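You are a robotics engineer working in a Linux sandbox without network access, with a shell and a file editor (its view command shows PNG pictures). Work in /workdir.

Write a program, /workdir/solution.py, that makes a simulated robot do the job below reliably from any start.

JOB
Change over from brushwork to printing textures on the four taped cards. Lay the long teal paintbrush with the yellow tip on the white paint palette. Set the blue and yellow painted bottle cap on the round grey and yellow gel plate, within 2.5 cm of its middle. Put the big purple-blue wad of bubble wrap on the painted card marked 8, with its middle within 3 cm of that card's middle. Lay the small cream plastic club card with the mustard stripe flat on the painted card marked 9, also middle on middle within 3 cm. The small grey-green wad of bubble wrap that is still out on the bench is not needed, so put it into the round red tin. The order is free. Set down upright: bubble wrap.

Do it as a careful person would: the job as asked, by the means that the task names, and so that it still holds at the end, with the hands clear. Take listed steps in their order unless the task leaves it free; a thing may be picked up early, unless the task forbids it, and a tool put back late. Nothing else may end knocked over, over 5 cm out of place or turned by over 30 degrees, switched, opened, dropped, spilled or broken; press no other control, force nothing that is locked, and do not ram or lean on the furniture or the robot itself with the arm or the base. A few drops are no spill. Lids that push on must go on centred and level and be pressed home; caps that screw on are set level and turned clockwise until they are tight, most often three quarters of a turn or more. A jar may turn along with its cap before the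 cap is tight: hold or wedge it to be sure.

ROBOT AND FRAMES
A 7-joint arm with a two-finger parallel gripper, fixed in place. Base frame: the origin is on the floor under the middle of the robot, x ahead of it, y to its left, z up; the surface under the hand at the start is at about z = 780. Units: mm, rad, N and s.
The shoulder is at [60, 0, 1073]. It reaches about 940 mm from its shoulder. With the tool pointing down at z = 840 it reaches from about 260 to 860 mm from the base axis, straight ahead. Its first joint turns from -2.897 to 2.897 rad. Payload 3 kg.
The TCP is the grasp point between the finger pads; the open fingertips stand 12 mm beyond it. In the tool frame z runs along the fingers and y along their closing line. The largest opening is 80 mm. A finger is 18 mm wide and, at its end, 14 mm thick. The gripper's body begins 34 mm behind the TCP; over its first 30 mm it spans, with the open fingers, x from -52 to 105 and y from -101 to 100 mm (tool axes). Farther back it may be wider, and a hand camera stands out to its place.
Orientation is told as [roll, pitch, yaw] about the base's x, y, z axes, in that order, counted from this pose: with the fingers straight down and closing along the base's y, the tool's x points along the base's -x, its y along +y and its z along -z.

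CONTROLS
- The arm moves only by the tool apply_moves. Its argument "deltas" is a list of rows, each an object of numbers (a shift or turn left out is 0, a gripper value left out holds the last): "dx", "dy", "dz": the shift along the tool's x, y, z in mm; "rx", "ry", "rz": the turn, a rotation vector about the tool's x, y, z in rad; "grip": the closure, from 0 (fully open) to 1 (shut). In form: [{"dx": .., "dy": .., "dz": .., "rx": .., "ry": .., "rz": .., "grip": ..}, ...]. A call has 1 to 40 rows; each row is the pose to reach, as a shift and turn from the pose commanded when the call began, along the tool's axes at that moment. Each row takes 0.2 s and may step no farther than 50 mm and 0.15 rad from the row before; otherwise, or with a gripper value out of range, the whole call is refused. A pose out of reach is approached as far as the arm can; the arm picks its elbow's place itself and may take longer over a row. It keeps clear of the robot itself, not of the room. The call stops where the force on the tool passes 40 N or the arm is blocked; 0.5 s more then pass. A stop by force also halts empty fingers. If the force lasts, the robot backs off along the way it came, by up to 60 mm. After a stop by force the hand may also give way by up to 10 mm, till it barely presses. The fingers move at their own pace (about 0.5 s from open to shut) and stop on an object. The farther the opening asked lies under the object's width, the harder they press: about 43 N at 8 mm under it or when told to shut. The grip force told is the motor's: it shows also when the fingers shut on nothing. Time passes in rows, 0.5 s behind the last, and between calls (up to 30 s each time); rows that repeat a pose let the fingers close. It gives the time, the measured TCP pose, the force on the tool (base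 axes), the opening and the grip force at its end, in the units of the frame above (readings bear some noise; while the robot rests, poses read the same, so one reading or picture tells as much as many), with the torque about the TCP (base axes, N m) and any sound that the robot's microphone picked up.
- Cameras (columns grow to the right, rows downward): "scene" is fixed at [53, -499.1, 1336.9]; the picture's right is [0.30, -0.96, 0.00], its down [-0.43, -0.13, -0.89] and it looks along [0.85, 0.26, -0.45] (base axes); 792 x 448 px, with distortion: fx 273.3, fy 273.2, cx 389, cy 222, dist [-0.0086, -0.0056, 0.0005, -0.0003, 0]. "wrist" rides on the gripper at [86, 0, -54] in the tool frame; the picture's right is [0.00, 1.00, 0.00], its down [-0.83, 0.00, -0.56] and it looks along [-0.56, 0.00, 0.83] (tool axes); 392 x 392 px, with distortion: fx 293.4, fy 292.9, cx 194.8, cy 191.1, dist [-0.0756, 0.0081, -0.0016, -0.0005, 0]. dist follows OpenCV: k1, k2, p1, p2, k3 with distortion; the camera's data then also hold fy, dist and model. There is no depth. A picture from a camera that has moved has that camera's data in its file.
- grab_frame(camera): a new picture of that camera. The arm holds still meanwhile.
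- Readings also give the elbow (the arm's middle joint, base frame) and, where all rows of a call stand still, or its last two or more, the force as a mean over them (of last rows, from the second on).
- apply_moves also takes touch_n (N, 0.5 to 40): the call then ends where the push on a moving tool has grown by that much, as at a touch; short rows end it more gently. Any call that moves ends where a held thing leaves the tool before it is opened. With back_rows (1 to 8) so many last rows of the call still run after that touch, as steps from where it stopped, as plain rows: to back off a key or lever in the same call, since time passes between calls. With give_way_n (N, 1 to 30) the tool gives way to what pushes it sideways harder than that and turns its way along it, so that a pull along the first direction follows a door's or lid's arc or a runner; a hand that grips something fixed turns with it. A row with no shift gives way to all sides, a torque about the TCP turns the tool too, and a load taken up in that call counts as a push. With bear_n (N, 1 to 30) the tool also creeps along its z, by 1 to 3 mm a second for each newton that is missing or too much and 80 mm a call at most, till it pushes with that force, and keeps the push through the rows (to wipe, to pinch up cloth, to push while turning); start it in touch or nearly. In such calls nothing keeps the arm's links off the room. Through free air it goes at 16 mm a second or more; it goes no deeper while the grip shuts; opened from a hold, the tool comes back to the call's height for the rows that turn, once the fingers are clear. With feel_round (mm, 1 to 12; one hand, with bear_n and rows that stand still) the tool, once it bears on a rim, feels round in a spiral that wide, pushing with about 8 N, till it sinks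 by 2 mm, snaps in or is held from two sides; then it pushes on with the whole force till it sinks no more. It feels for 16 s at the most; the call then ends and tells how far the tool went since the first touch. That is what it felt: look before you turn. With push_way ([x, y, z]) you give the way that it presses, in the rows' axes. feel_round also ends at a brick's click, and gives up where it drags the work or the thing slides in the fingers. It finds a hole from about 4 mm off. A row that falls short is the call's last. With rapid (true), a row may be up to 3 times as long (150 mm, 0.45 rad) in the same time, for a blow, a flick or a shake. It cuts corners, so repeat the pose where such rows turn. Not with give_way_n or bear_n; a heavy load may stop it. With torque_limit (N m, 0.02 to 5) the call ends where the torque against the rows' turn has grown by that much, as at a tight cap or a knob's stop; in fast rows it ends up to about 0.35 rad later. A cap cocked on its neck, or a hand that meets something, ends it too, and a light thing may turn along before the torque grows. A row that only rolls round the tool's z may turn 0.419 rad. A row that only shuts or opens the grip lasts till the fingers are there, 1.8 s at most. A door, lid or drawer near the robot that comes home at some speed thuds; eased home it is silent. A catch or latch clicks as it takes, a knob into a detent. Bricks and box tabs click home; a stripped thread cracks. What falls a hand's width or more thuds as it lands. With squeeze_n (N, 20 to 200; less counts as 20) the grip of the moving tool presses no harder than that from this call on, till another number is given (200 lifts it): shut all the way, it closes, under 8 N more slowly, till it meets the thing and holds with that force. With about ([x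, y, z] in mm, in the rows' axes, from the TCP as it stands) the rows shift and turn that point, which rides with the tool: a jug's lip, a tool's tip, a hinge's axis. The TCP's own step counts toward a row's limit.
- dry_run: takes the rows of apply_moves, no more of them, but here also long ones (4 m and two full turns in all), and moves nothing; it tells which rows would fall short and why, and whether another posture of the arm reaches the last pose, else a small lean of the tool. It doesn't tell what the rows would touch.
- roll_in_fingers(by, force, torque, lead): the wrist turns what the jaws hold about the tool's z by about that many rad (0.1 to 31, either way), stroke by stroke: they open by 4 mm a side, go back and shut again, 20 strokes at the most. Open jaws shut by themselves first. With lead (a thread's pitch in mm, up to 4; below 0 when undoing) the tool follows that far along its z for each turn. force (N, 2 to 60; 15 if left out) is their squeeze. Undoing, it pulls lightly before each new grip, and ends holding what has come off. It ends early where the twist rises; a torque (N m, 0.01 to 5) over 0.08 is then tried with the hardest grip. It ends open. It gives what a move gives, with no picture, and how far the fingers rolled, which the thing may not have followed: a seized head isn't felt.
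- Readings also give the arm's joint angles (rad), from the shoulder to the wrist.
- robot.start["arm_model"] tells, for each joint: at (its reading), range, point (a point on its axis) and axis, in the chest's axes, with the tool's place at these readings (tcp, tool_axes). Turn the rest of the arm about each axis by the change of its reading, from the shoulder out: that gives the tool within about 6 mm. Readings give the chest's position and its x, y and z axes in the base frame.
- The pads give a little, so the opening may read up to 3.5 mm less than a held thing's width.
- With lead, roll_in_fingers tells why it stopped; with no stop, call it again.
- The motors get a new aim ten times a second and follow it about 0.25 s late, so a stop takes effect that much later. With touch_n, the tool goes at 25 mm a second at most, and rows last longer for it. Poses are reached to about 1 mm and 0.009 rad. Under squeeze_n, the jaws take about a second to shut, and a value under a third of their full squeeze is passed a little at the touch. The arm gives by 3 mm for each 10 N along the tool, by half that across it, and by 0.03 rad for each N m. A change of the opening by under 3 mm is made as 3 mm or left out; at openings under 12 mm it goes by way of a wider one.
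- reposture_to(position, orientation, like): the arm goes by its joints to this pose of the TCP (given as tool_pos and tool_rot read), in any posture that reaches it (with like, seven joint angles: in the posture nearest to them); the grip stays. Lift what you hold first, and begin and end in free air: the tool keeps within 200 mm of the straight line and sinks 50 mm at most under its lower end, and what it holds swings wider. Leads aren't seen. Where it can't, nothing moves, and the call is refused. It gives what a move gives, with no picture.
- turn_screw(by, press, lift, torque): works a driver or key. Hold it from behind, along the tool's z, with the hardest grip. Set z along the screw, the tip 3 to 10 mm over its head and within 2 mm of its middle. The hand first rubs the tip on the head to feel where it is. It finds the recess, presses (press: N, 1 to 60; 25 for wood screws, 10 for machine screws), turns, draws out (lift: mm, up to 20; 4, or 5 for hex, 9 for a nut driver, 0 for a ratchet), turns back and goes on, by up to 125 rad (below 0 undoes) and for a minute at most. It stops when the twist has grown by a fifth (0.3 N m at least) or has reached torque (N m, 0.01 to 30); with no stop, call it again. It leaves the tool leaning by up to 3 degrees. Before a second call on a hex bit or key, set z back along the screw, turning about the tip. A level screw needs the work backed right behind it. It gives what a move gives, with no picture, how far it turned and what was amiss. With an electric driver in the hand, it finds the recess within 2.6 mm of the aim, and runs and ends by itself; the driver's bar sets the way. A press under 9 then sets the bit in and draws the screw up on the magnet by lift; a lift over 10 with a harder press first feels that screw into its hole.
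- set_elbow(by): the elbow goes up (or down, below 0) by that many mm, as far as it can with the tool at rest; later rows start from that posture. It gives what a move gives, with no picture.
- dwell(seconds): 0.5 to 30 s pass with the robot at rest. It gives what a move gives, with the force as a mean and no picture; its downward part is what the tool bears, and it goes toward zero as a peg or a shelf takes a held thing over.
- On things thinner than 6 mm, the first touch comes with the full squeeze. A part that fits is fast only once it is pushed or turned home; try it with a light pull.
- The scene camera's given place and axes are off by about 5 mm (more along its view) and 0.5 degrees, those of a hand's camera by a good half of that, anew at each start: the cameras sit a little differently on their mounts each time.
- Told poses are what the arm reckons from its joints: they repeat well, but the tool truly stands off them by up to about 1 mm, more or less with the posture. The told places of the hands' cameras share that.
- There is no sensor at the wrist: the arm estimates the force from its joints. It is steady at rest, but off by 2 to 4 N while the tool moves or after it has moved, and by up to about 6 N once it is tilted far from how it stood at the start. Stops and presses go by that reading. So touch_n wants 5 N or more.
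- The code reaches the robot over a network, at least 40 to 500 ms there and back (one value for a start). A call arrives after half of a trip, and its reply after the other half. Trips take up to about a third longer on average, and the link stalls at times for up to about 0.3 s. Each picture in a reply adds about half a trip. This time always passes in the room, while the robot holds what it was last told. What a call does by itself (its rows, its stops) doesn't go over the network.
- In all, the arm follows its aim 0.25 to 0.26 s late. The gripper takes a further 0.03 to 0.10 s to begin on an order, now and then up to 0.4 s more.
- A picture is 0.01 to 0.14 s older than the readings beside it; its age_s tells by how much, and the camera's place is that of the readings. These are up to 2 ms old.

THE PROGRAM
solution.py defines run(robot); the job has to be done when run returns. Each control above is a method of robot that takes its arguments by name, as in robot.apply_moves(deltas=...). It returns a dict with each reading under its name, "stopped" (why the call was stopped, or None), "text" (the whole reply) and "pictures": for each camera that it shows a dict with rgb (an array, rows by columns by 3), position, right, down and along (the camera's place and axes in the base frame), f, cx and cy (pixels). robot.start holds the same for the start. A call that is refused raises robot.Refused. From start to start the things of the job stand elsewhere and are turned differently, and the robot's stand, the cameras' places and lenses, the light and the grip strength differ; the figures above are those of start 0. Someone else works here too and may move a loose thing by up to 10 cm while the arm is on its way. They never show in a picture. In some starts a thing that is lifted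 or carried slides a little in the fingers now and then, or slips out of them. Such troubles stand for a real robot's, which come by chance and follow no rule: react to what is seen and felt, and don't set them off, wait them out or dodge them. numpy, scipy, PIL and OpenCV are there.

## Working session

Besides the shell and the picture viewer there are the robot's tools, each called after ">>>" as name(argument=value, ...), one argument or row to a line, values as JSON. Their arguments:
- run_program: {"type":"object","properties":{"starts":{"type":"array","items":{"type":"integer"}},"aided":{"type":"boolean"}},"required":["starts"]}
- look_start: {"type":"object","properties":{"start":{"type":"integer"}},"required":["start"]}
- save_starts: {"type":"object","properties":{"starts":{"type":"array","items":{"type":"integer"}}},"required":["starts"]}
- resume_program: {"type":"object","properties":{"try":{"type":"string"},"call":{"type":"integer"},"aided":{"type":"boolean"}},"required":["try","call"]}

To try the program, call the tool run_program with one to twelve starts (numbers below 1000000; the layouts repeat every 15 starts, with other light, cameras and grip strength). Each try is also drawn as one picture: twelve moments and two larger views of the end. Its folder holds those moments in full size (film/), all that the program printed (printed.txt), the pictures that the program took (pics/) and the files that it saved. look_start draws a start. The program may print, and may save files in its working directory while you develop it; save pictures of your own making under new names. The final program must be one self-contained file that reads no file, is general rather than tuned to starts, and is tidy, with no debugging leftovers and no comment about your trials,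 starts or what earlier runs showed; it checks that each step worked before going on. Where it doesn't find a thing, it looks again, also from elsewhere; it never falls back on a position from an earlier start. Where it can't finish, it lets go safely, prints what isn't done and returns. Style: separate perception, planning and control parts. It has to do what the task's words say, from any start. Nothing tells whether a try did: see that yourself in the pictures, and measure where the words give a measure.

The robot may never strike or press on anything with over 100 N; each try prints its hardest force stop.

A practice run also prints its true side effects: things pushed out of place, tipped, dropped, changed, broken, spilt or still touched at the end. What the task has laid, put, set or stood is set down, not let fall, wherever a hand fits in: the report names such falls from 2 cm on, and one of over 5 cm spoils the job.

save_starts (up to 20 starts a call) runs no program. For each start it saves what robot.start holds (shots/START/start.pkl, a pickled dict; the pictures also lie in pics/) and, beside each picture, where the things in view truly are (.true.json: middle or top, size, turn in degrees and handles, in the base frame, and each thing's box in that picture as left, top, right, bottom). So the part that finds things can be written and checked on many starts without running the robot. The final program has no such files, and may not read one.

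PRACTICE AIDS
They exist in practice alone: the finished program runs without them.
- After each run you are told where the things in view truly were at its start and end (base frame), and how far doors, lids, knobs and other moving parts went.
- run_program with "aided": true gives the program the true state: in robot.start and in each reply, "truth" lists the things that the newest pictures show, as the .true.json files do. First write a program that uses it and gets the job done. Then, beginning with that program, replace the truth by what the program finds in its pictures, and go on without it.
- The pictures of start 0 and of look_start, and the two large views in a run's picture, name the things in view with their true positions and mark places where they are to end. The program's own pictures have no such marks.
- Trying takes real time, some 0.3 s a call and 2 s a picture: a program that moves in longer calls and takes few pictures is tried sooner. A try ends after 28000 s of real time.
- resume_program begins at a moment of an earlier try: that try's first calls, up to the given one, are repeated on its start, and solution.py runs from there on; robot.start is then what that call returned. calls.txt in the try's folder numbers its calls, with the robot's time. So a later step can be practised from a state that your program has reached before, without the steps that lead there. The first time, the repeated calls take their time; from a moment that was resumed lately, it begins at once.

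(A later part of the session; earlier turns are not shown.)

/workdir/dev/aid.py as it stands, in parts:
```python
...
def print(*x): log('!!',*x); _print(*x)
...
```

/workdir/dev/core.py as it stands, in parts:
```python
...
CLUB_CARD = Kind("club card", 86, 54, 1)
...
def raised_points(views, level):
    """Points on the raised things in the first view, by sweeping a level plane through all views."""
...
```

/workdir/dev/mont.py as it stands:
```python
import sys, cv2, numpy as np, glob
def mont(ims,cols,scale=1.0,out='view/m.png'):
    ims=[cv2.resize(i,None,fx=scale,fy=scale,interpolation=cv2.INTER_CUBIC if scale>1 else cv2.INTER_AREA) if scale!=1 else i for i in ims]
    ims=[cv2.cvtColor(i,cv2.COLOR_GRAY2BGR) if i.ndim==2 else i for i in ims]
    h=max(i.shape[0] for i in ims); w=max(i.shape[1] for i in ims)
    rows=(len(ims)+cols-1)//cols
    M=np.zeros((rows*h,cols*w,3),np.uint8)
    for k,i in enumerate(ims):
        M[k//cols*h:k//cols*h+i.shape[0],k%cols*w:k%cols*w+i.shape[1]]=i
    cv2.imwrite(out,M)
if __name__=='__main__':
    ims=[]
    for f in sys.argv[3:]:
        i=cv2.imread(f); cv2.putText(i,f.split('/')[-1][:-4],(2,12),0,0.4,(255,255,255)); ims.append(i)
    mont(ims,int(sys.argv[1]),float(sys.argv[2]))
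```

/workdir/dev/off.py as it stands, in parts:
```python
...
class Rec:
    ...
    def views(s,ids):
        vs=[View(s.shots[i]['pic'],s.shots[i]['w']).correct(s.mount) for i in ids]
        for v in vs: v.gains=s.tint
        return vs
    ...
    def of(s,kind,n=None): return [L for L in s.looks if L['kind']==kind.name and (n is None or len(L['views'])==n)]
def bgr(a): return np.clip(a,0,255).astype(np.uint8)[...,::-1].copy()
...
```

>>> run_program(
  starts=[65,67,68,70,71,72],
  aided=true,
)

```text
start 65: the program ran to its end; ended at 471 s after 278 calls; force stops 1, the hardest at 40 N; side effects: none; picture: runs/036_start65/film.png
truly, at the start (base frame, mm): round paintbrush middle [682.0, 92.0, 787.0], turned 75.0 degrees; paint palette middle [675.0, 246.0, 788.0], turned -89.0 degrees; large painted bottle cap middle [388.0, 75.0, 784.0], turned -82.0 degrees; round gel plate middle [824.0, 265.0, 784.0], turned -90.0 degrees; blue bubble wrap wad middle [428.0, 163.0, 823.0], turned -88.0 degrees; number 8 card top [825.0, 93.0, 782.0], turned -90.0 degrees; green bubble wrap wad middle [338.0, 375.0, 817.0], turned -140.0 degrees; red scrap tin middle [485.0, -193.0, 819.0], turned -166.0 degrees; plastic club card middle [367.0, 139.0, 797.0], turned -83.0 degrees; number 9 card top [728.0, -62.0, 782.0], turned -90.0 degrees; washi tape roll middle [380.0, 150.0, 788.0], turned -90.0 degrees; teal pliers middle [476.0, 71.0, 784.0], turned -109.0 degrees; pliers handle middle [493.0, 86.0, 784.0], turned to 4.3 degrees (shut 0.0, open 40.0); black marker middle [553.0, 302.0, 788.0], turned -137.0 degrees; purple stencil middle [437.0, -219.0, 845.0], turned -149.0 degrees; bottom tape strip middle [688.0, 13.0, 783.0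], turned -90.0 degrees
truly, at the end (base frame, mm): round paintbrush middle [682.0, 92.0, 787.0], turned 75.0 degrees; paint palette middle [675.0, 246.0, 788.0], turned -89.0 degrees; large painted bottle cap middle [388.0, 75.0, 784.0], turned -82.0 degrees; round gel plate middle [824.0, 265.0, 784.0], turned -90.0 degrees; blue bubble wrap wad middle [827.0, 95.0, 825.0], turned -88.0 degrees; number 8 card top [825.0, 93.0, 782.0], turned -90.0 degrees; green bubble wrap wad middle [495.0, -164.0, 821.0], turned 126.0 degrees; red scrap tin middle [485.0, -193.0, 819.0], turned -166.0 degrees; plastic club card middle [296.0, 140.0, 781.0], turned -94.0 degrees; number 9 card top [728.0, -62.0, 782.0], turned -90.0 degrees; washi tape roll middle [387.0, 122.0, 788.0], turned -93.0 degrees; teal pliers middle [476.0, 71.0, 784.0], turned -109.0 degrees; pliers handle middle [493.0, 86.0, 784.0], turned to 4.3 degrees (shut 0.0, open 40.0); black marker middle [553.0, 302.0, 788.0], turned -137.0 degrees; purple stencil middle [437.0, -219.0, 845.0], turned -150.0 degrees
truly, parts that move: pliers handle turns from 0 (shut) to 40 (open) degrees: 4.3 at the start, 4.3 to 4.3 on the way, 4.3 at the end; punch button slides from 0 (shut) to 4 (open) mm: -0 at the start, -0 to -0 on the way, -0 at the end; water mister pump slides from 0 (shut) to 6 (open) mm: -0 at the start, -0 to -0 on the way, -0 at the end

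start 67: the program ran to its end; ended at 804 s after 445 calls; force stops 0; side effects: washi tape on the floor; teal pliers on the floor; washi tape was pushed out of place; teal pliers was pushed out of place; picture: runs/036_start67/film.png
truly, at the start (base frame, mm): round paintbrush middle [632.0, 242.0, 787.0], turned 75.0 degrees; paint palette middle [625.0, 397.0, 788.0], turned -89.0 degrees; large painted bottle cap middle [364.0, 501.0, 784.0], turned -18.0 degrees; round gel plate middle [774.0, 415.0, 784.0], turned -90.0 degrees; blue bubble wrap wad middle [458.0, 301.0, 823.0], turned -36.0 degrees; number 8 card top [775.0, 243.0, 782.0], turned -90.0 degrees; green bubble wrap wad middle [227.0, 312.0, 817.0], turned -39.0 degrees; red scrap tin middle [298.0, 137.0, 819.0], turned 94.0 degrees; plastic club card middle [330.0, 287.0, 797.0], turned -90.0 degrees; number 9 card top [678.0, 88.0, 782.0], turned -90.0 degrees; water mister pump middle [786.0, -59.0, 915.0], slid to -0.0 (shut 0.0, open 6.0); bottom tape strip middle [638.0, 163.0, 783.0], turned -90.0 degrees; purple stencil middle [280.0, 188.0, 845.0], turned 111.0 degrees; teal pliers middle [421.0, 217.0, 784.0], turned -105.0 degrees; pliers handle middle [437.0, 232.0, 784.0], turned to 4.4 degrees (shut 0.0, open 40.0); water mister middle [786.0, -59.0, 842.0], turned 110.0 degrees
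truly, at the end (base frame, mm): round paintbrush middle [632.0, 242.0, 787.0], turned 75.0 degrees; paint palette middle [625.0, 397.0, 788.0], turned -89.0 degrees; large painted bottle cap middle [364.0, 501.0, 784.0], turned -18.0 degrees; round gel plate middle [774.0, 415.0, 784.0], turned -90.0 degrees; blue bubble wrap wad middle [772.0, 246.0, 825.0], turned -30.0 degrees; number 8 card top [775.0, 243.0, 782.0], turned -90.0 degrees; green bubble wrap wad middle [323.0, 136.0, 821.0], turned -109.0 degrees; red scrap tin middle [298.0, 137.0, 819.0], turned 94.0 degrees; plastic club card middle [679.0, 89.0, 783.0], turned 90.0 degrees; number 9 card top [678.0, 88.0, 782.0], turned -90.0 degrees; water mister pump middle [786.0, -59.0, 915.0], slid to -0.0 (shut 0.0, open 6.0); water mister middle [786.0, -59.0, 842.0], turned 110.0 degrees; centre tape strip middle [726.0, 162.0, 782.0], turned -90.0 degrees; right tape strip middle [740.0, 16.0, 782.0], turned -90.0 degrees; middle tape strip middle [749.0, 166.0, 782.0], turned -90.0 degrees; painted card sheet middle [721.0, 156.0, 782.0], turned -90.0 degrees
truly, parts that move: water mister pump slides from 0 (shut) to 6 (open) mm: -0 at the start, -0 to -0 on the way, -0 at the end; pliers handle turns from 0 (shut) to 40 (open) degrees: 4.4 at the start, 3.2 to 4.5 on the way, 3.2 at the end; punch button slides from 0 (shut) to 4 (open) mm: -0 at the start, -0 to -0 on the way, -0 at the end; front art card turns from 0 (shut) to -138 (open) degrees: 0 at the start, 0 to 0 on the way, 0 at the end

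start 68: the program ran to its end; ended at 410 s after 195 calls; force stops 0; side effects: none; picture: runs/036_start68/film.png
truly, at the start (base frame, mm): round paintbrush middle [682.0, 192.0, 787.0], turned 75.0 degrees; paint palette middle [675.0, 346.0, 788.0], turned -89.0 degrees; large painted bottle cap middle [361.0, 383.0, 784.0], turned -153.0 degrees; round gel plate middle [824.0, 365.0, 784.0], turned -90.0 degrees; blue bubble wrap wad middle [524.0, 297.0, 823.0], turned -168.0 degrees; number 8 card top [825.0, 193.0, 782.0], turned -90.0 degrees; green bubble wrap wad middle [304.0, 283.0, 817.0], turned -18.0 degrees; red scrap tin middle [422.0, -3.0, 819.0], turned 58.0 degrees; plastic club card middle [380.0, 237.0, 797.0], turned -90.0 degrees; number 9 card top [728.0, 38.0, 782.0], turned -90.0 degrees; purple stencil middle [438.0, 49.0, 845.0], turned 75.0 degrees; pliers handle middle [487.0, 182.0, 784.0], turned to 4.4 degrees (shut 0.0, open 40.0); teal pliers middle [471.0, 167.0, 784.0], turned -105.0 degrees; grey bubble wrap wad middle [384.0, 15.0, 821.0], turned 64.0 degrees; black marker middle [553.0, 402.0, 788.0], turned -137.0 degrees; ochre paint tube cap middle [613.0, 460.0, 799.0], turned 118.0 degrees
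truly, at the end (base frame, mm): round paintbrush middle [682.0, 192.0, 787.0], turned 75.0 degrees; paint palette middle [675.0, 346.0, 788.0], turned -89.0 degrees; large painted bottle cap middle [361.0, 383.0, 784.0], turned -153.0 degrees; round gel plate middle [824.0, 365.0, 784.0], turned -90.0 degrees; blue bubble wrap wad middle [834.0, 190.0, 825.0], turned 173.0 degrees; number 8 card top [825.0, 193.0, 782.0], turned -90.0 degrees; green bubble wrap wad middle [430.0, -12.0, 821.0], turned 150.0 degrees; red scrap tin middle [422.0, -3.0, 819.0], turned 58.0 degrees; plastic club card middle [729.0, 37.0, 783.0], turned 90.0 degrees; number 9 card top [728.0, 38.0, 782.0], turned -90.0 degrees; water mister pump middle [836.0, -109.0, 915.0], slid to -0.0 (shut 0.0, open 6.0); water mister middle [836.0, -109.0, 842.0], turned 110.0 degrees; centre tape strip middle [776.0, 112.0, 782.0], turned -90.0 degrees; right tape strip middle [790.0, -34.0, 782.0], turned -90.0 degrees; painted card sheet middle [771.0, 106.0, 782.0], turned -90.0 degrees; middle tape strip middle [799.0, 116.0, 782.0], turned -90.0 degrees
truly, parts that move: pliers handle turns from 0 (shut) to 40 (open) degrees: 4.4 at the start, 4.4 to 4.4 on the way, 4.4 at the end; punch button slides from 0 (shut) to 4 (open) mm: -0 at the start, -0 to -0 on the way, -0 at the end; water mister pump slides from 0 (shut) to 6 (open) mm: -0 at the start, -0 to -0 on the way, -0 at the end

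start 70: the program ran to its end; ended at 1339 s after 629 calls; force stops 0; side effects: none; picture: runs/036_start70/film.png
truly, at the start (base frame, mm): round paintbrush middle [732.0, 42.0, 787.0], turned 75.0 degrees; paint palette middle [725.0, 196.0, 788.0], turned -89.0 degrees; large painted bottle cap middle [332.0, 199.0, 784.0], turned -145.0 degrees; round gel plate middle [874.0, 215.0, 784.0], turned -90.0 degrees; blue bubble wrap wad middle [530.0, -121.0, 823.0], turned 171.0 degrees; number 8 card top [875.0, 43.0, 782.0], turned -90.0 degrees; green bubble wrap wad middle [423.0, 231.0, 817.0], turned -95.0 degrees; red scrap tin middle [362.0, -204.0, 819.0], turned -132.0 degrees; plastic club card middle [430.0, 87.0, 797.0], turned -90.0 degrees; number 9 card top [778.0, -112.0, 782.0], turned -90.0 degrees; purple stencil middle [337.0, -252.0, 845.0], turned -115.0 degrees; grey bubble wrap wad middle [396.0, -229.0, 821.0], turned -126.0 degrees; teal pliers middle [521.0, 17.0, 784.0], turned -105.0 degrees; pliers handle middle [537.0, 32.0, 784.0], turned to 4.4 degrees (shut 0.0, open 40.0); bottom tape strip middle [738.0, -37.0, 783.0], turned -90.0 degrees
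truly, at the end (base frame, mm): round paintbrush middle [726.0, 196.0, 798.0], turned 1.0 degrees; paint palette middle [725.0, 196.0, 788.0], turned -89.0 degrees; large painted bottle cap middle [332.0, 199.0, 784.0], turned -145.0 degrees; round gel plate middle [874.0, 215.0, 784.0], turned -90.0 degrees; blue bubble wrap wad middle [875.0, 42.0, 825.0], turned 102.0 degrees; number 8 card top [875.0, 43.0, 782.0], turned -90.0 degrees; green bubble wrap wad middle [349.0, -186.0, 821.0], turned -157.0 degrees; red scrap tin middle [362.0, -204.0, 819.0], turned -132.0 degrees; plastic club card middle [777.0, -111.0, 783.0], turned 90.0 degrees; number 9 card top [777.0, -112.0, 782.0], turned -90.0 degrees; water mister pump middle [886.0, -259.0, 915.0], slid to -0.0 (shut 0.0, open 6.0); water mister middle [885.0, -259.0, 842.0], turned 110.0 degrees; centre tape strip middle [826.0, -38.0, 782.0], turned -90.0 degrees; painted card sheet middle [821.0, -44.0, 782.0], turned -90.0 degrees; right tape strip middle [840.0, -184.0, 782.0], turned -90.0 degrees; middle tape strip middle [849.0, -34.0, 782.0], turned -90.0 degrees
truly, parts that move: pliers handle turns from 0 (shut) to 40 (open) degrees: 4.4 at the start, 4.4 to 4.4 on the way, 4.4 at the end; punch button slides from 0 (shut) to 4 (open) mm: -0 at the start, -0 to -0 on the way, -0 at the end; water mister pump slides from 0 (shut) to 6 (open) mm: -0 at the start, -0 to -0 on the way, -0 at the end

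start 71: the program ran to its end; ended at 1418 s after 787 calls; force stops 0; side effects: none; picture: runs/036_start71/film.png
truly, at the start (base frame, mm): round paintbrush middle [682.0, 192.0, 787.0], turned 75.0 degrees; paint palette middle [675.0, 346.0, 788.0], turned -89.0 degrees; large painted bottle cap middle [378.0, 128.0, 784.0], turned 141.0 degrees; round gel plate middle [824.0, 365.0, 784.0], turned -90.0 degrees; blue bubble wrap wad middle [509.0, 274.0, 823.0], turned 21.0 degrees; number 8 card top [825.0, 193.0, 782.0], turned -90.0 degrees; green bubble wrap wad middle [260.0, 417.0, 817.0], turned -171.0 degrees; red scrap tin middle [379.0, -170.0, 819.0], turned -148.0 degrees; plastic club card middle [380.0, 237.0, 797.0], turned -90.0 degrees; number 9 card top [728.0, 38.0, 782.0], turned -90.0 degrees; purple stencil middle [342.0, -210.0, 845.0], turned -131.0 degrees; grey bubble wrap wad middle [405.0, -203.0, 821.0], turned -142.0 degrees; teal pliers middle [471.0, 167.0, 784.0], turned -105.0 degrees; pliers handle middle [487.0, 182.0, 784.0], turned to 4.4 degrees (shut 0.0, open 40.0); water mister pump middle [836.0, -109.0, 915.0], slid to -0.0 (shut 0.0, open 6.0); bottom tape strip middle [688.0, 113.0, 783.0], turned -90.0 degrees
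truly, at the end (base frame, mm): 
truly, parts that move: pliers handle turns from 0 (shut) to 40 (open) degrees: 4.4 at the start, 4.4 to 4.4 on the way, 4.4 at the end; water mister pump slides from 0 (shut) to 6 (open) mm: -0 at the start, -0 to -0 on the way, -0 at the end; punch button slides from 0 (shut) to 4 (open) mm: -0 at the start, -0 to -0 on the way, -0 at the end

start 72: the program ran to its end; ended at 1487 s after 746 calls; force stops 0; side effects: teal pliers was pushed out of place; picture: runs/036_start72/film.png
truly, at the start (base frame, mm): round paintbrush middle [682.0, 92.0, 787.0], turned 75.0 degrees; paint palette middle [675.0, 246.0, 788.0], turned -89.0 degrees; large painted bottle cap middle [327.0, 222.0, 784.0], turned 148.0 degrees; round gel plate middle [824.0, 265.0, 784.0], turned -90.0 degrees; blue bubble wrap wad middle [524.0, 143.0, 823.0], turned 158.0 degrees; number 8 card top [825.0, 93.0, 782.0], turned -90.0 degrees; green bubble wrap wad middle [303.0, 430.0, 817.0], turned 130.0 degrees; red scrap tin middle [425.0, -84.0, 819.0], turned -118.0 degrees; plastic club card middle [380.0, 137.0, 797.0], turned -90.0 degrees; number 9 card top [728.0, -62.0, 782.0], turned -90.0 degrees; purple stencil middle [413.0, -137.0, 845.0], turned -101.0 degrees; grey bubble wrap wad middle [464.0, -100.0, 821.0], turned -112.0 degrees; teal pliers middle [471.0, 67.0, 784.0], turned -105.0 degrees; pliers handle middle [487.0, 82.0, 784.0], turned to 4.4 degrees (shut 0.0, open 40.0); bottom tape strip middle [688.0, 13.0, 783.0], turned -90.0 degrees; water mister pump middle [836.0, -209.0, 915.0], slid to -0.0 (shut 0.0, open 6.0)
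truly, at the end (base frame, mm): round paintbrush middle [679.0, 250.0, 798.0], turned 2.0 degrees; paint palette middle [677.0, 251.0, 788.0], turned -88.0 degrees; large painted bottle cap middle [327.0, 222.0, 784.0], turned 148.0 degrees; round gel plate middle [824.0, 265.0, 784.0], turned -90.0 degrees; blue bubble wrap wad middle [833.0, 91.0, 825.0], turned 176.0 degrees; number 8 card top [825.0, 93.0, 782.0], turned -90.0 degrees; green bubble wrap wad middle [413.0, -64.0, 821.0], turned 35.0 degrees; red scrap tin middle [425.0, -84.0, 819.0], turned -118.0 degrees; plastic club card middle [244.0, 394.0, 781.0], turned 180.0 degrees; number 9 card top [727.0, -62.0, 782.0], turned -90.0 degrees; black ink pad lid middle [594.0, 476.0, 794.0], turned -138.0 degrees; black ink pad middle [594.0, 476.0, 787.0], turned -138.0 degrees
truly, parts that move: pliers handle turns from 0 (shut) to 40 (open) degrees: 4.4 at the start, 4.4 to 4.8 on the way, 4.8 at the end; water mister pump slides from 0 (shut) to 6 (open) mm: -0 at the start, -0 to -0 on the way, -0 at the end; punch button slides from 0 (shut) to 4 (open) mm: -0 at the start, -0 to -0 on the way, -0 at the end
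```

```bash
cd /workdir; for s in 67; do echo "#### $s"; awk '/== club card/{n++} n>=1' runs/036_start$s/log.txt | grep -v "wooden\|letter\|w 80\.\|w 79\.\|touch_n': 8" | cut -c1-150 | head -100; done
```

```text
#### 67
== club card cpu 114
  find card marked 9 5 m1.92 r-3.10 [678.7  90.3 780.6] -90  true [678.  88. 782.] -90 err 2.4 t2.2
  find club card 5 m1.11 r-0.48 [331.2 249.1 792.6] -89  true [330. 248. 780.] -89 err 1.7 t6.4
163 apply [332.2, 215.7, 882.5] [0.   0.42 1.05] F [1.1, 2.1, 1.4] w 16.1 0.2   
165 apply [332.4, 215.4, 802.2] [0.   0.42 1.05] F [-0.3, 1.7, 3.0] w 16.1 0.2 {'touch_n': 6.0} stopped in row 9: the force on the tool changed by as 
      * plastic[396.0, 251.0, 792.0] y-100.0 t16 was [330.0, 248.0, 794.0]
      * teal[444.0, 218.0, 784.0] y-108.0 t91 was [421.0, 217.0, 784.0]
      * pliers[461.0, 232.0, 784.0] yNone tNone was [437.0, 232.0, 784.0]
      * washi[399.0, 287.0, 792.0] y-109.0 t11 was [330.0, 279.0, 788.0]
166 apply [401.6, 216.4, 800.3] [0.01 0.42 1.05] F [-3.9, 4.9, 7.5] w 16.4 1.6 {'bear_n': 8}  
      * washi[399.0, 288.0, 788.0] y-109.0 t0 was [399.0, 287.0, 792.0]
  find club card 5 m2.40 r-0.51 [397.3 251.7 789.3] -101  true [396. 250. 780.] -101 err 2.1 t1.9
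185 apply [373.0, 221.2, 882.9] [0.   0.56 0.87] F [1.9, 2.6, 0.3] w 16.1 0.0   
187 apply [373.5, 222.5, 800.1] [0.   0.56 0.87] F [1.8, 2.4, 1.4] w 16.1 0.1 {'touch_n': 6.0} stopped in row 10: the force on the tool changed by as 
      * plastic[429.0, 227.0, 790.0] y-101.0 t12 was [396.0, 250.0, 793.0]
      * teal[453.0, 213.0, 784.0] y-95.0 t91 was [444.0, 218.0, 784.0]
      * pliers[466.0, 231.0, 784.0] yNone tNone was [461.0, 232.0, 784.0]
      * washi[410.0, 285.0, 788.0] y-95.0 t0 was [399.0, 288.0, 788.0]
188 apply [425.5, 176.5, 796.0] [-0.    0.56  0.88] F [-1.6, 4.4, 4.5] w 16.4 1.6 {'bear_n': 8}  
  find club card 5 m2.60 r-0.59 [430.  228.2 785. ] -100  true [429. 227. 780.] -101 err 1.5 t2.0
207 apply [407.2, 197.6, 882.5] [-0.    0.56  0.34] F [0.0, 3.1, -0.4] w 15.9 0.1   
209 apply [407.2, 198.3, 802.3] [0.01 0.56 0.35] F [0.9, 3.0, 2.8] w 15.9 0.0 {'touch_n': 6.0} stopped in row 8: the force on the tool changed by as m
      * plastic[434.0, 177.0, 785.0] y-98.0 t6 was [429.0, 227.0, 790.0]
      * teal[455.0, 209.0, 784.0] y-81.0 t91 was [453.0, 213.0, 784.0]
      * pliers[463.0, 229.0, 784.0] yNone tNone was [466.0, 231.0, 784.0]
      * washi[410.0, 290.0, 788.0] y-98.0 t0 was [410.0, 285.0, 788.0]
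210 apply [413.2, 128.6, 796.7] [0.   0.56 0.35] F [2.0, 5.0, 3.5] w 16.1 1.1 {'bear_n': 8}  
  find club card 5 m2.55 r-2.03 [434.7 176.5 782.3] -98  true [433. 176. 780.] -98 err 1.8 t1.5
255 apply [435.3, 176.2, 880.6] [ 0.   -0.28  3.14] F [1.9, 3.8, 0.9] w 15.9 0.0   
257 apply [435.4, 177.0, 802.0] [-0.   -0.28 -3.13] F [0.0, 3.7, 1.5] w 15.9 0.0 {'touch_n': 6.0} stopped in row 9: the force on the tool changed by a
      * plastic[370.0, 239.0, 785.0] y-47.0 t5 was [433.0, 176.0, 785.0]
      * teal[362.0, 276.0, 784.0] y-32.0 t91 was [455.0, 209.0, 784.0]
      * pliers[352.0, 296.0, 784.0] yNone tNone was [463.0, 229.0, 784.0]
      * washi[345.0, 342.0, 788.0] y-101.0 t0 was [410.0, 290.0, 788.0]
258 apply [370.7, 240.8, 801.5] [-0.   -0.28 -2.24] F [2.0, -0.1, 5.2] w 15.6 0.1 {'bear_n': 8}  
  find club card 5 m2.21 r-4.67 [370.6 239.6 782.7] -47  true [369. 239. 780.] -47 err 1.7 t1.7
277 apply [369.7, 240.1, 881.7] [-0.   -0.28 -2.26] F [0.1, 1.5, 1.4] w 16.1 0.1   
279 apply [370.6, 240.7, 802.2] [ 0.   -0.28 -2.26] F [0.5, 3.7, 1.3] w 16.1 0.1 {'touch_n': 6.0} stopped in row 7: the force on the tool changed by a
      * plastic[302.0, 302.0, 785.0] y-44.0 t6 was [369.0, 239.0, 785.0]
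      * teal[294.0, 337.0, 784.0] y-31.0 t91 was [361.0, 276.0, 784.0]
      * pliers[284.0, 357.0, 784.0] yNone tNone was [351.0, 296.0, 784.0]
      * washi[271.0, 395.0, 788.0] y-99.0 t0 was [344.0, 342.0, 788.0]
280 apply [303.9, 303.4, 801.2] [-0.   -0.27 -2.21] F [3.5, -0.7, 7.8] w 15.6 0.1 {'bear_n': 8}  
  find club card 5 m2.40 r-0.13 [302.8 302.7 782.5] -44  true [301. 302. 780.] -44 err 1.9 t1.3
299 apply [303.2, 303.1, 879.5] [0.   0.   2.27] F [-1.5, 2.1, 0.7] w 16.1 0.1   
301 apply [302.6, 303.0, 799.6] [ 0.   -0.    2.27] F [-1.0, 0.6, 1.0] w 16.1 0.1 {'touch_n': 6.0} stopped in row 8: the force on the tool changed by 
      * plastic[289.0, 396.0, 786.0] y-79.0 t6 was [301.0, 302.0, 786.0]
      * teal[302.0, 425.0, 784.0] y-62.0 t91 was [294.0, 337.0, 784.0]
      * pliers[304.0, 447.0, 784.0] yNone tNone was [284.0, 357.0, 784.0]
      * washi[252.0, 453.0, 788.0] y-101.0 t0 was [271.0, 395.0, 788.0]
302 apply [290.2, 396.2, 799.4] [-0.   -0.    1.59] F [-0.9, -1.1, 8.4] w 16.1 0.0 {'bear_n': 8}  
  find club card 5 m2.72 r-1.74 [290.1 397.  783.6] -79  true [289. 396. 780.] -79 err 1.5 t1.6
321 apply [290.2, 396.6, 879.3] [0.   0.   0.88] F [0.7, 2.4, 1.2] w 15.9 0.0   
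      * plastic[289.0, 396.0, 787.0] y-79.0 t3 was [289.0, 396.0, 786.0]
323 apply [290.6, 397.8, 800.8] [0.   0.   0.87] F [1.5, 0.5, 3.3] w 15.9 0.1 {'touch_n': 6.0} stopped in row 8: the force on the tool changed by as m
      * plastic[340.0, 395.0, 786.0] y-51.0 t6 was [289.0, 396.0, 787.0]
      * teal[338.0, 427.0, 784.0] y-35.0 t91 was [302.0, 425.0, 784.0]
      * pliers[329.0, 447.0, 784.0] yNone tNone was [304.0, 447.0, 784.0]
324 apply [341.3, 397.9, 799.9] [-0.  -0.   1.4] F [-4.7, 2.6, 8.5] w 16.1 1.5 {'bear_n': 8}  
  find club card 5 m2.72 r-3.55 [341.  395.3 783.3] -52  true [340. 394. 780.] -51 err 1.6 t1.7
343 apply [341.4, 394.1, 879.1] [-0.01  0.    0.35] F [0.2, 2.7, 0.4] w 15.9 0.1   
345 apply [340.8, 395.7, 800.9] [0.   0.   0.35] F [-1.3, 0.4, 1.6] w 15.9 0.0 {'touch_n': 6.0} stopped in row 8: the force on the tool changed by as 
      * plastic[291.0, 400.0, 786.0] y-22.0 t5 was [340.0, 394.0, 786.0]
      * teal[273.0, 427.0, 784.0] y-6.0 t91 was [338.0, 427.0, 784.0]
      * pliers[256.0, 440.0, 784.0] yNone tNone was [329.0, 447.0, 784.0]
      * washi[226.0, 449.0, 788.0] y-108.0 t0 was [252.0, 453.0, 788.0]
346 apply [290.6, 401.1, 800.2] [ 0.   -0.01  0.86] F [1.9, 0.8, 5.5] w 15.6 0.0 {'bear_n': 8}  
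  find club card 5 m2.31 r-0.22 [292.1 400.  781.8] -23  true [290. 399. 780.] -22 err 2.3 t1.4
365 apply [292.5, 399.7, 882.7] [-0.    0.56  0.87] F [1.1, 3.7, 1.0] w 15.9 0.1   
367 apply [292.8, 400.6, 803.3] [0.   0.56 0.88] F [-0.5, 2.6, 1.3] w 15.9 0.1 {'touch_n': 6.0} stopped in row 8: the force on the tool changed by as 
      * plastic[195.0, 399.0, 781.0] y-1.0 t0 was [290.0, 399.0, 786.0]
368 apply [193.4, 399.3, 800.1] [0.   0.56 1.27] F [0.7, 5.3, -1.4] w 15.9 0.1 {'bear_n': 8}  ['heard: thud, thud']
  find club card 5 m2.05 r-1.38 [196.9 399.8 775.5] -1  true [195. 399. 780.] -1 err 2.1 t1.4
  options 0 48
!! club card: there is no room for the hand
== club card cpu 208
  find card marked 9 5 m2.06 r-3.64 [678.8  89.6 780.6] -90  true [678.  88. 782.] -90 err 1.8 t2.4
  find club card 5 m2.09 r-1.01 [197.2 400.1 778. ] -1  true [195. 399. 780.] -1 err 2.4 t1.5
  options 2 38
  plan [225. 399. 805.] [ 28.  -0. -91.] safety 0.80 cost 0.00
  plan [679.  71. 843.] [40.  0.  0.] safety 1.00 cost 0.00
  find club card 1 m0.83 r-4.08 [196.7 398.5 778. ] -2  true [195. 399. 780.] -1 err 1.8 t1.0
412 apply [225.2, 399.6, 888.7] [ 0.49  0.   -1.6 ] F [-1.2, 1.0, 0.4] w 22.6 0.1   
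413 apply [225.3, 398.8, 813.4] [ 0.49  0.   -1.6 ] F [0.6, -1.7, -0.3] w 22.6 0.0 {'touch_n': 7}  
414 apply [225.5, 399.3, 803.9] [ 0.49 -0.   -1.59] F [-0.5, 0.4, 0.6] w 22.6 0.1 {'touch_n': 5} stopped in row 16: the force on the tool changed by a
415 apply [155.3, 401.4, 786.6] [ 0.49 -0.   -1.6 ] F [-0.8, -0.4, 0.6] w 22.6 0.0   
      * plastic[198.0, 399.0, 781.0] y-1.0 t0 was [195.0, 399.0, 781.0]
416 apply [162.9, 400.7, 787.9] [ 0.49  0.01 -1.6 ] F [-1.3, -0.7, 0.5] w 22.6 0.1   
      * plastic[200.0, 399.0, 781.0] y-2.0 t1 was [198.0, 399.0, 781.0]
417 apply [162.5, 401.6, 789.1] [ 0.5   0.   -1.59] F [-1.5, -0.2, 4.9] w 15.9 17.2 {'squeeze_n': 20}  
      * plastic[225.0, 397.0, 821.0] y-2.0 t63 was [200.0, 399.0, 781.0]
418 apply [203.3, 399.2, 862.3] [ 0.48 -0.   -1.6 ] F [-0.2, -2.2, -0.7] w 0.3 41.0   
      * plastic[224.0, 397.0, 818.0] y-2.0 t62 was [225.0, 397.0, 821.0]
419 apply [203.0, 399.4, 859.5] [ 0.48 -0.   -1.6 ] F [-0.8, -1.0, 0.3] w 0.3 40.7   
      * plastic[222.0, 397.0, 817.0] y-2.0 t59 was [224.0, 397.0, 818.0]
420 apply [203.0, 399.4, 859.5] [ 0.48 -0.   -1.6 ] F [-0.3, -0.8, -1.2] w 12.2 0.1   
      * plastic[226.0, 397.0, 818.0] y-1.0 t62 was [222.0, 397.0, 817.0]
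421 apply [212.9, 398.5, 853.9] [ 0.48 -0.   -1.6 ] F [-0.2, -1.5, 0.7] w 12.2 0.0   
      * plastic[230.0, 397.0, 820.0] y-2.0 t63 was [226.0, 397.0, 818.0]
422 apply [212.8, 398.5, 853.9] [ 0.48 -0.   -1.6 ] F [-0.1, -1.6, 0.6] w 0.5 40.6 {'squeeze_n': 20}  
```

```bash
cd /workdir; for s in 65; do echo "#### $s"; awk '/== club card/{n++} n>=1' runs/036_start$s/log.txt | grep -v "wooden\|letter\|w 80\.\|w 79\." | cut -c1-170 | head -70; done
```

```text
#### 65
== club card cpu 115
  find card marked 9 5 m1.91 r-4.88 [728.7 -62.  782.2] -90  true [728. -62. 782.] -90 err 0.7 t2.1
  find club card 5 m1.02 r-3.67 [344.4 132.  792. ] -101  true [344. 132. 780.] -100 err 0.4 t6.3
!! REFUSED reposture_to it found no way there; nothing moved [ 344.  131. 1032.] [-0.31 -0.93  0.72  2.79  0.6   1.21  1.85] from [644.5, 165.5, 1063.7] [0.278, 0.188, -0
!! REFUSED reposture_to it found no way there; nothing moved [ 344.  131. 1032.] [-0.31 -0.93  0.72  2.79  0.6   1.21  1.85] from [519.0, -149.5, 1080.8] [-0.307, -0.199,
!! club card: a move was refused: it found no way there; nothing moved
== club card cpu 135
  find card marked 9 5 m1.86 r-3.53 [728.8 -61.5 782.2] -90  true [728. -62. 782.] -90 err 0.9 t2.9
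  find club card 5 m0.77 r-2.62 [343.9 131.7 792.6] -101  true [344. 132. 780.] -100 err 0.4 t5.6
241 apply [342.7, 129.3, 882.6] [ 0.   -0.14 -2.8 ] F [0.3, 0.0, -0.2] w 17.0 0.0   
      * plastic[343.0, 132.0, 792.0] y-97.0 t16 was [344.0, 132.0, 790.0]
242 apply [344.3, 131.3, 809.1] [-0.   -0.14 -2.79] F [-1.7, 0.1, 3.7] w 17.0 0.1 {'touch_n': 8.0} stopped in row 16: the force on the tool changed by as much  
      * plastic[342.0, 132.0, 789.0] y-98.0 t19 was [343.0, 132.0, 792.0]
!! club card: the fingers did not come down on it
== club card cpu 157
  find card marked 9 5 m1.93 r-4.77 [728.5 -61.6 782.2] -90  true [728. -62. 782.] -90 err 0.7 t2.2
  find club card 5 m1.22 r0.36 [337.3 108.9 802.6] -98  true [342. 132. 780.] -98 err 23.6 t5.6
271 apply [320.5, 118.6, 883.2] [0.   0.28 0.52] F [-0.3, -0.6, 0.2] w 16.3 0.1   
272 apply [321.9, 117.8, 806.6] [0.   0.28 0.52] F [-0.6, -0.9, 1.0] w 16.3 0.1 {'touch_n': 8.0}  
      * plastic[339.0, 132.0, 792.0] y-95.0 t15 was [342.0, 132.0, 789.0]
273 apply [321.5, 117.2, 803.3] [0.   0.28 0.52] F [-0.6, -0.7, 2.5] w 16.3 0.1 {'touch_n': 6.0} stopped in row 8: the force on the tool changed by as much a 
      * plastic[295.0, 139.0, 781.0] y-94.0 t0 was [339.0, 132.0, 792.0]
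      * washi[387.0, 122.0, 788.0] y-93.0 t0 was [383.0, 120.0, 788.0]
274 apply [254.3, 128.2, 795.3] [-0.01  0.28  0.52] F [-0.2, -0.4, 1.4] w 16.3 0.0 {'bear_n': 8} stopped in row 13: the force on the tool passed its limit at 
!! club card: the arm was stopped: stopped in row 13: the force on the tool passed its limit at 40 N (the readings are from after the stop); the commanded pose is now the
!! card: the arm was stopped: stopped in row 13: the force on the tool passed its limit at 40 N (the readings are from after the stop); the commanded pose is now the meas
!! club card [296.0, 140.0, 781.0] -94.0 0
end cpu 177
```

```bash
cd /workdir; for s in 71 72; do echo "#### $s"; awk '/== club card/{n++} n>=1' runs/036_start$s/log.txt | grep "plastic\|teal\|!!\|washi\|paint\[\|options\|plan\|==\|craft\|painted" | cut -c1-130 | head -70; done
```

```text
#### 71
== club card cpu 151
      * plastic[645.0, 93.0, 783.0] y-102.0 t179 was [652.0, 99.0, 783.0]
      * plastic[639.0, 87.0, 783.0] y-105.0 t179 was [645.0, 92.0, 783.0]
      * plastic[633.0, 81.0, 782.0] y-108.0 t179 was [638.0, 87.0, 783.0]
      * plastic[622.0, 75.0, 782.0] y-114.0 t179 was [632.0, 81.0, 782.0]
      * plastic[610.0, 72.0, 782.0] y-120.0 t178 was [622.0, 75.0, 782.0]
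      * plastic[600.0, 69.0, 782.0] y-123.0 t179 was [609.0, 72.0, 782.0]
      * plastic[585.0, 66.0, 782.0] y-128.0 t179 was [599.0, 69.0, 782.0]
      * plastic[507.0, 49.0, 781.0] y-154.0 t180 was [584.0, 66.0, 782.0]
      * plastic[425.0, 50.0, 781.0] y-176.0 t180 was [507.0, 49.0, 781.0]
      * plastic[342.0, 68.0, 781.0] y173.0 t180 was [425.0, 50.0, 781.0]
!! club card: the club card was not found
== club card cpu 355
!! club card: the club card was not found
== club card cpu 416
!! club card: the club card was not found
!! card: the club card was not found
!! club card [342.0, 68.0, 781.0] 173.0 180
#### 72
== club card cpu 149
      * plastic[641.0, 44.0, 783.0] y-121.0 t179 was [649.0, 50.0, 783.0]
      * plastic[635.0, 36.0, 783.0] y-128.0 t179 was [641.0, 43.0, 783.0]
      * plastic[624.0, 32.0, 782.0] y-132.0 t179 was [634.0, 36.0, 783.0]
      * plastic[610.0, 29.0, 782.0] y-138.0 t179 was [624.0, 32.0, 782.0]
      * plastic[593.0, 29.0, 782.0] y-149.0 t179 was [609.0, 29.0, 782.0]
      * plastic[577.0, 36.0, 781.0] y-158.0 t179 was [592.0, 29.0, 782.0]
      * plastic[562.0, 110.0, 781.0] y-173.0 t179 was [576.0, 36.0, 782.0]
      * teal[468.0, 79.0, 784.0] y-73.0 t91 was [471.0, 67.0, 784.0]
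      * plastic[507.0, 169.0, 781.0] y157.0 t180 was [562.0, 111.0, 781.0]
      * teal[448.0, 109.0, 784.0] y-35.0 t91 was [468.0, 79.0, 784.0]
      * plastic[454.0, 223.0, 781.0] y143.0 t180 was [507.0, 169.0, 781.0]
      * teal[443.0, 116.0, 784.0] y-26.0 t91 was [447.0, 110.0, 784.0]
      * plastic[401.0, 280.0, 781.0] y136.0 t180 was [454.0, 224.0, 781.0]
      * plastic[352.0, 338.0, 781.0] y132.0 t180 was [401.0, 280.0, 781.0]
      * plastic[341.0, 383.0, 781.0] y110.0 t180 was [351.0, 338.0, 781.0]
      * plastic[388.0, 384.0, 781.0] y136.0 t180 was [341.0, 382.0, 781.0]
      * plastic[344.0, 393.0, 781.0] y156.0 t180 was [388.0, 384.0, 781.0]
      * plastic[248.0, 395.0, 781.0] y177.0 t180 was [343.0, 393.0, 781.0]
  options 1 38
  plan [275. 392. 805.] [ 28.   0. -93.] safety 0.36 cost 0.00
  plan [727. -44. 844.] [-40.   0.  -0.] safety 1.00 cost 0.00
      * plastic[251.0, 395.0, 781.0] y177.0 t180 was [247.0, 395.0, 781.0]
      * plastic[256.0, 395.0, 793.0] y177.0 t154 was [251.0, 395.0, 781.0]
      * plastic[257.0, 395.0, 781.0] y177.0 t180 was [256.0, 395.0, 793.0]
!! club card: there was no card in the fingers
== club card cpu 383
      * plastic[244.0, 395.0, 781.0] y180.0 t180 was [257.0, 395.0, 781.0]
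  options 0 38
!! club card: there is no room for the hand
== club card cpu 430
  options 0 38
!! club card: there is no room for the hand
!! card: there is no room for the hand
!! club card [244.0, 394.0, 781.0] 180.0 180
```

View /workdir/runs/036_start72/film.png

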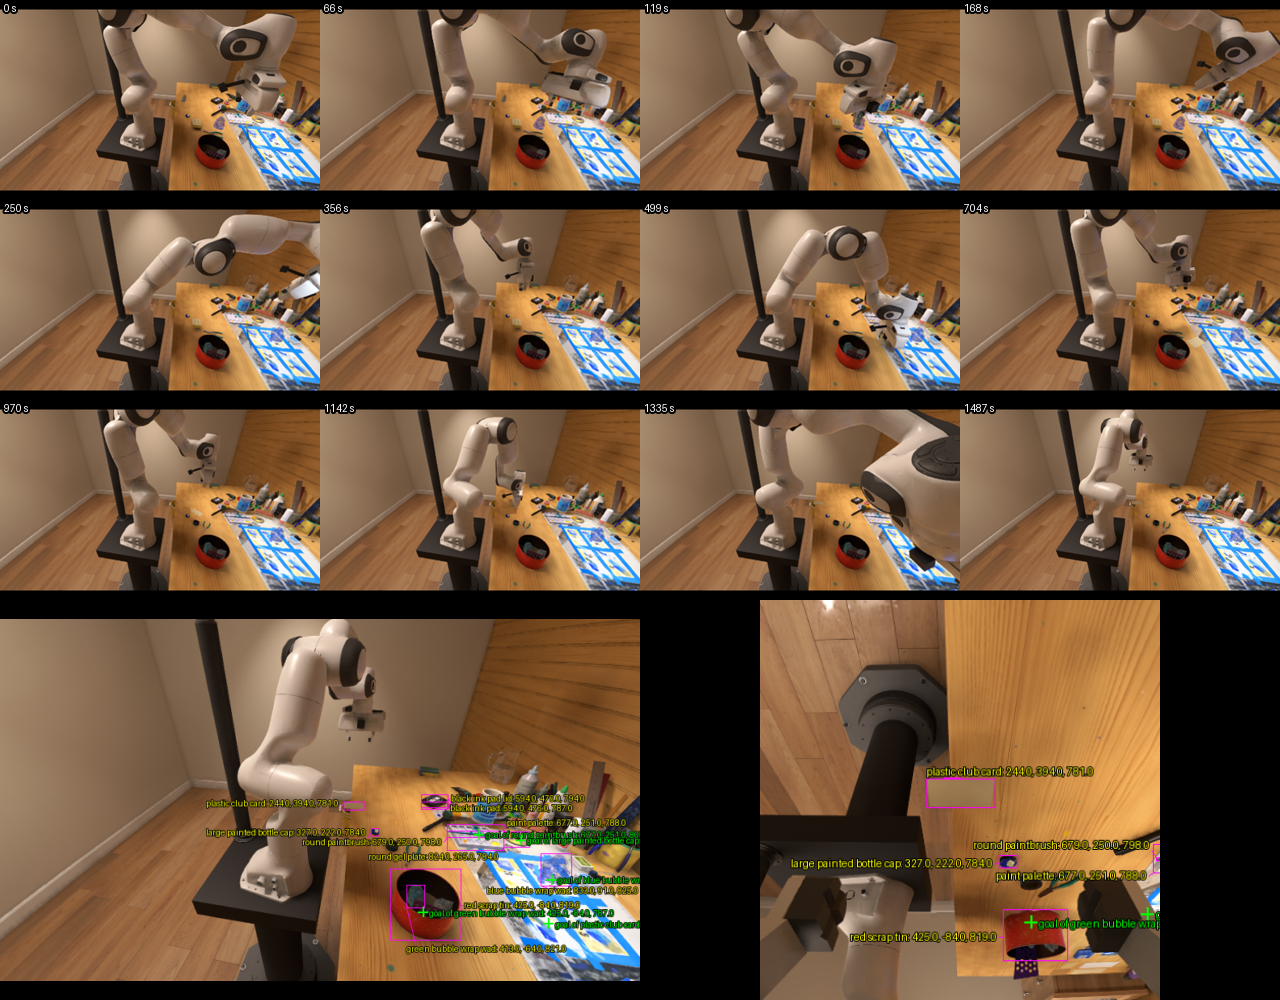

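```bash
cd /workdir; awk '/options 1 38/{n++} n>=1' runs/036_start72/log.txt | cut -c1-170 | head -32; grep "find club" runs/036_start71/log.txt | tail -22 | cut -c1-140; cat > dev/v6.py <<'E'
exec(open('dev/off.py').read())
ims=[]
r=Rec('runs/036_start71'); Ls=r.of(CLUB_CARD,5); L=[L for L in Ls if not L['thing']][0]
for k in L['views'][:3]: ims.append(bgr(r.views([k])[0].raw))
r=Rec('runs/036_start72'); L=r.of(CLUB_CARD,5)[-1]
for k in L['views'][:2]+[L['views'][-1]+1]: ims.append(bgr(r.views([k])[0].raw))
mont(ims,3,1.1)
look=r.look(L); P=raised_points(look.views,r.level); P=P[(P[:,0]<330)&(P[:,1]>280)]; print(len(P)); print(P[::max(1,len(P)//20)])
E
python3 dev/v6.py
```

```text
  options 1 38
  plan [275. 392. 805.] [ 28.   0. -93.] safety 0.36 cost 0.00
  plan [727. -44. 844.] [-40.   0.  -0.] safety 1.00 cost 0.00
596 apply [274.4, 392.1, 890.0] [ 0.48  0.   -1.61] F [-1.1, 1.3, 0.5] w 80.1 0.0   
  find club card 1 m0.74 r0.00 [247.1 391.8 776.4] -2 UPTURNED true [248. 395. 780.] 177 err 3.3 t1.0
598 apply [274.4, 391.8, 890.1] [ 0.48  0.   -1.61] F [-0.6, 1.1, 1.0] w 22.1 0.0   
599 apply [275.6, 392.2, 813.1] [ 0.49  0.   -1.62] F [-0.1, 1.5, 2.0] w 22.1 0.1 {'touch_n': 7}  
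600 apply [275.2, 392.2, 803.7] [ 0.49 -0.   -1.62] F [0.6, 2.8, 3.2] w 21.8 0.1 {'touch_n': 5} stopped in row 16: the force on the tool changed by as much  
601 apply [205.6, 394.9, 787.0] [ 0.49 -0.   -1.62] F [1.4, 1.5, 1.9] w 22.1 0.0   
      * plastic[251.0, 395.0, 781.0] y177.0 t180 was [247.0, 395.0, 781.0]
602 apply [213.2, 394.9, 786.8] [ 0.48  0.   -1.62] F [-1.0, 1.5, 1.3] w 22.1 0.2   
      * plastic[256.0, 395.0, 793.0] y177.0 t154 was [251.0, 395.0, 781.0]
603 apply [213.7, 394.5, 786.9] [ 0.48  0.01 -1.62] F [-0.6, 1.2, 0.4] w 0.0 4.5 {'squeeze_n': 20}  
      * plastic[257.0, 395.0, 781.0] y177.0 t180 was [256.0, 395.0, 793.0]
604 apply [251.6, 393.0, 863.9] [ 0.48 -0.   -1.61] F [-1.5, 0.6, 0.3] w 0.0 4.0   
605 apply [251.5, 393.1, 860.6] [ 0.49 -0.   -1.61] F [-0.5, 0.8, 1.9] w 0.0 4.3   
606 apply [251.4, 393.1, 860.6] [ 0.49 -0.   -1.61] F [-0.5, 0.7, 2.0] w 12.0 0.1   
607 apply [261.5, 393.0, 855.4] [ 0.49 -0.   -1.62] F [-1.7, 0.9, 1.3] w 12.0 0.0   
608 apply [261.3, 393.0, 855.4] [ 0.49 -0.   -1.62] F [-1.8, 1.1, 1.1] w 0.0 32.4 {'squeeze_n': 20}  
609 apply [260.4, 392.5, 915.1] [ 0.48 -0.   -1.61] F [-0.2, 0.5, -0.9] w 0.0 31.7   
612 apply [727.3, -44.4, 929.7] [-0.7  0.   0. ] F [-1.4, 2.9, 2.2] w 0.0 31.5   
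613 apply [726.9, -43.3, 851.1] [-0.7 -0.   0. ] F [0.4, 2.3, 2.2] w 0.0 31.7 {'touch_n': 7}  
614 apply [727.3, -43.2, 834.2] [-0.7 -0.   0. ] F [-0.6, 2.5, 2.6] w 0.0 31.7 {'touch_n': 5}  
615 apply [727.3, -43.2, 834.2] [-0.7  0.   0. ] F [-1.3, 1.9, 1.9] w 24.1 0.0   
!! club card: there was no card in the fingers
== club card cpu 383
  find card marked 9 5 m1.89 r0.30 [726.8 -62.5 781.1] -90  true [727. -62. 782.] -90 err 0.5 t3.0
  find club card 5 m-15.18 r-16.57 None true [257. 395. 780.] 177  t5.7
  find club card 13 m1.02 r0.00 [256.7 393.8 779.1] 177 UPTURNED true [257. 395. 780.] 177 err 1.2 t8.4
  find club card 5 m1.15 r-15.67 [257.  393.7 779.1] 177 UPTURNED true [257. 395. 780.] 177 err 1.3 t6.0
703 apply [256.4, 394.4, 880.7] [-0.  0. -0.] F [0.6, 0.3, -0.8] w 79.5 0.0   
704 apply [256.5, 394.4, 880.7] [-0.  0. -0.] F [0.8, 0.5, -0.8] w 16.0 0.1   
  find club card 5 m1.59 r0.16 [650.7  99.2 780.9] -99 UPTURNED true [652.  99. 782.] -100 err 1.4 t6.5
  find club card 5 m1.56 r-0.13 [643.6  93.7 780.1] 78 UPTURNED true [645.  92. 781.] -102 err 2.3 t7.6
  find club card 5 m1.59 r-0.05 [637.   88.5 781.2] 74 UPTURNED true [638.  87. 781.] -105 err 1.8 t7.6
  find club card 5 m1.52 r-0.00 [630.6  82.1 779.7] 71 UPTURNED true [632.  81. 781.] -108 err 1.7 t8.3
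  find club card 5 m1.44 r-0.21 [619.9  76.2 781.6] 67 UPTURNED true [621.  75. 782.] -113 err 1.7 t7.8
  find club card 5 m1.48 r0.10 [607.4  73.3 780.2] -120 UPTURNED true [609.  72. 780.] -120 err 2.1 t7.6
  find club card 5 m1.40 r-0.71 [597.3  69.7 779.6] 57 UPTURNED true [599.  69. 780.] -123 err 1.8 t7.7
  find club card 5 m1.46 r-0.62 [582.2  67.2 780.6] 52 UPTURNED true [584.  66. 780.] -128 err 2.2 t7.4
  find club card 5 m1.34 r-0.37 [504.6  50.  780. ] -154 UPTURNED true [507.  49. 780.] -154 err 2.6 t8.2
  find club card 5 m1.05 r-11.35 [422.9  51.3 778.6] 4 UPTURNED true [424.  50. 780.] -176 err 1.7 t7.9
  find club card 5 m-5.06 r-9.51 None true [342.  68. 780.] 173  t6.4
  find club card 13 m0.00 r-1.84 None true [342.  68. 780.] 173  t13.5
  find club card 13 m0.00 r0.00 None true [342.  68. 780.] 173  t9.9
  find club card 13 m0.00 r0.00 None true [342.  68. 780.] 173  t11.6
  find club card 13 m0.00 r0.00 None true [342.  68. 780.] 173  t12.5
  find club card 13 m0.00 r-3.09 None true [342.  68. 780.] 173  t11.2
  find club card 13 m0.00 r0.00 None true [342.  68. 780.] 173  t12.2
  find club card 13 m0.00 r-18.78 None true [342.  68. 780.] 173  t9.0
  find club card 13 m0.00 r-3.07 None true [342.  68. 780.] 173  t9.6
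  find club card 13 m0.00 r0.00 None true [342.  68. 780.] 173  t9.1
  find club card 13 m0.00 r0.00 None true [342.  68. 780.] 173  t9.3
  find club card 13 m0.00 r-4.63 None true [342.  68. 780.] 173  t10.8
147
[[221.63 541.44 874.1 ]
 [222.93 534.35 874.1 ]
 [221.54 536.19 874.1 ]
 [219.98 538.6  877.1 ]
 [221.08 532.96 874.1 ]
 [219.51 535.82 874.1 ]
 [221.17 526.02 880.1 ]
 [223.92 511.32 877.1 ]
 [222.55 513.14 877.1 ]
 [221.18 514.96 877.1 ]
 [222.63 506.78 880.1 ]
 [219.81 516.79 877.1 ]
 [221.09 509.76 877.1 ]
 [222.54 501.63 880.1 ]
 [219.35 513.59 877.1 ]
 [221.19 503.3  883.1 ]
 [222.28 497.48 880.1 ]
 [220.55 501.27 880.1 ]
 [221.83 494.32 880.1 ]
 [220.1  498.11 880.1 ]
 [221.19 492.15 877.1 ]]
```

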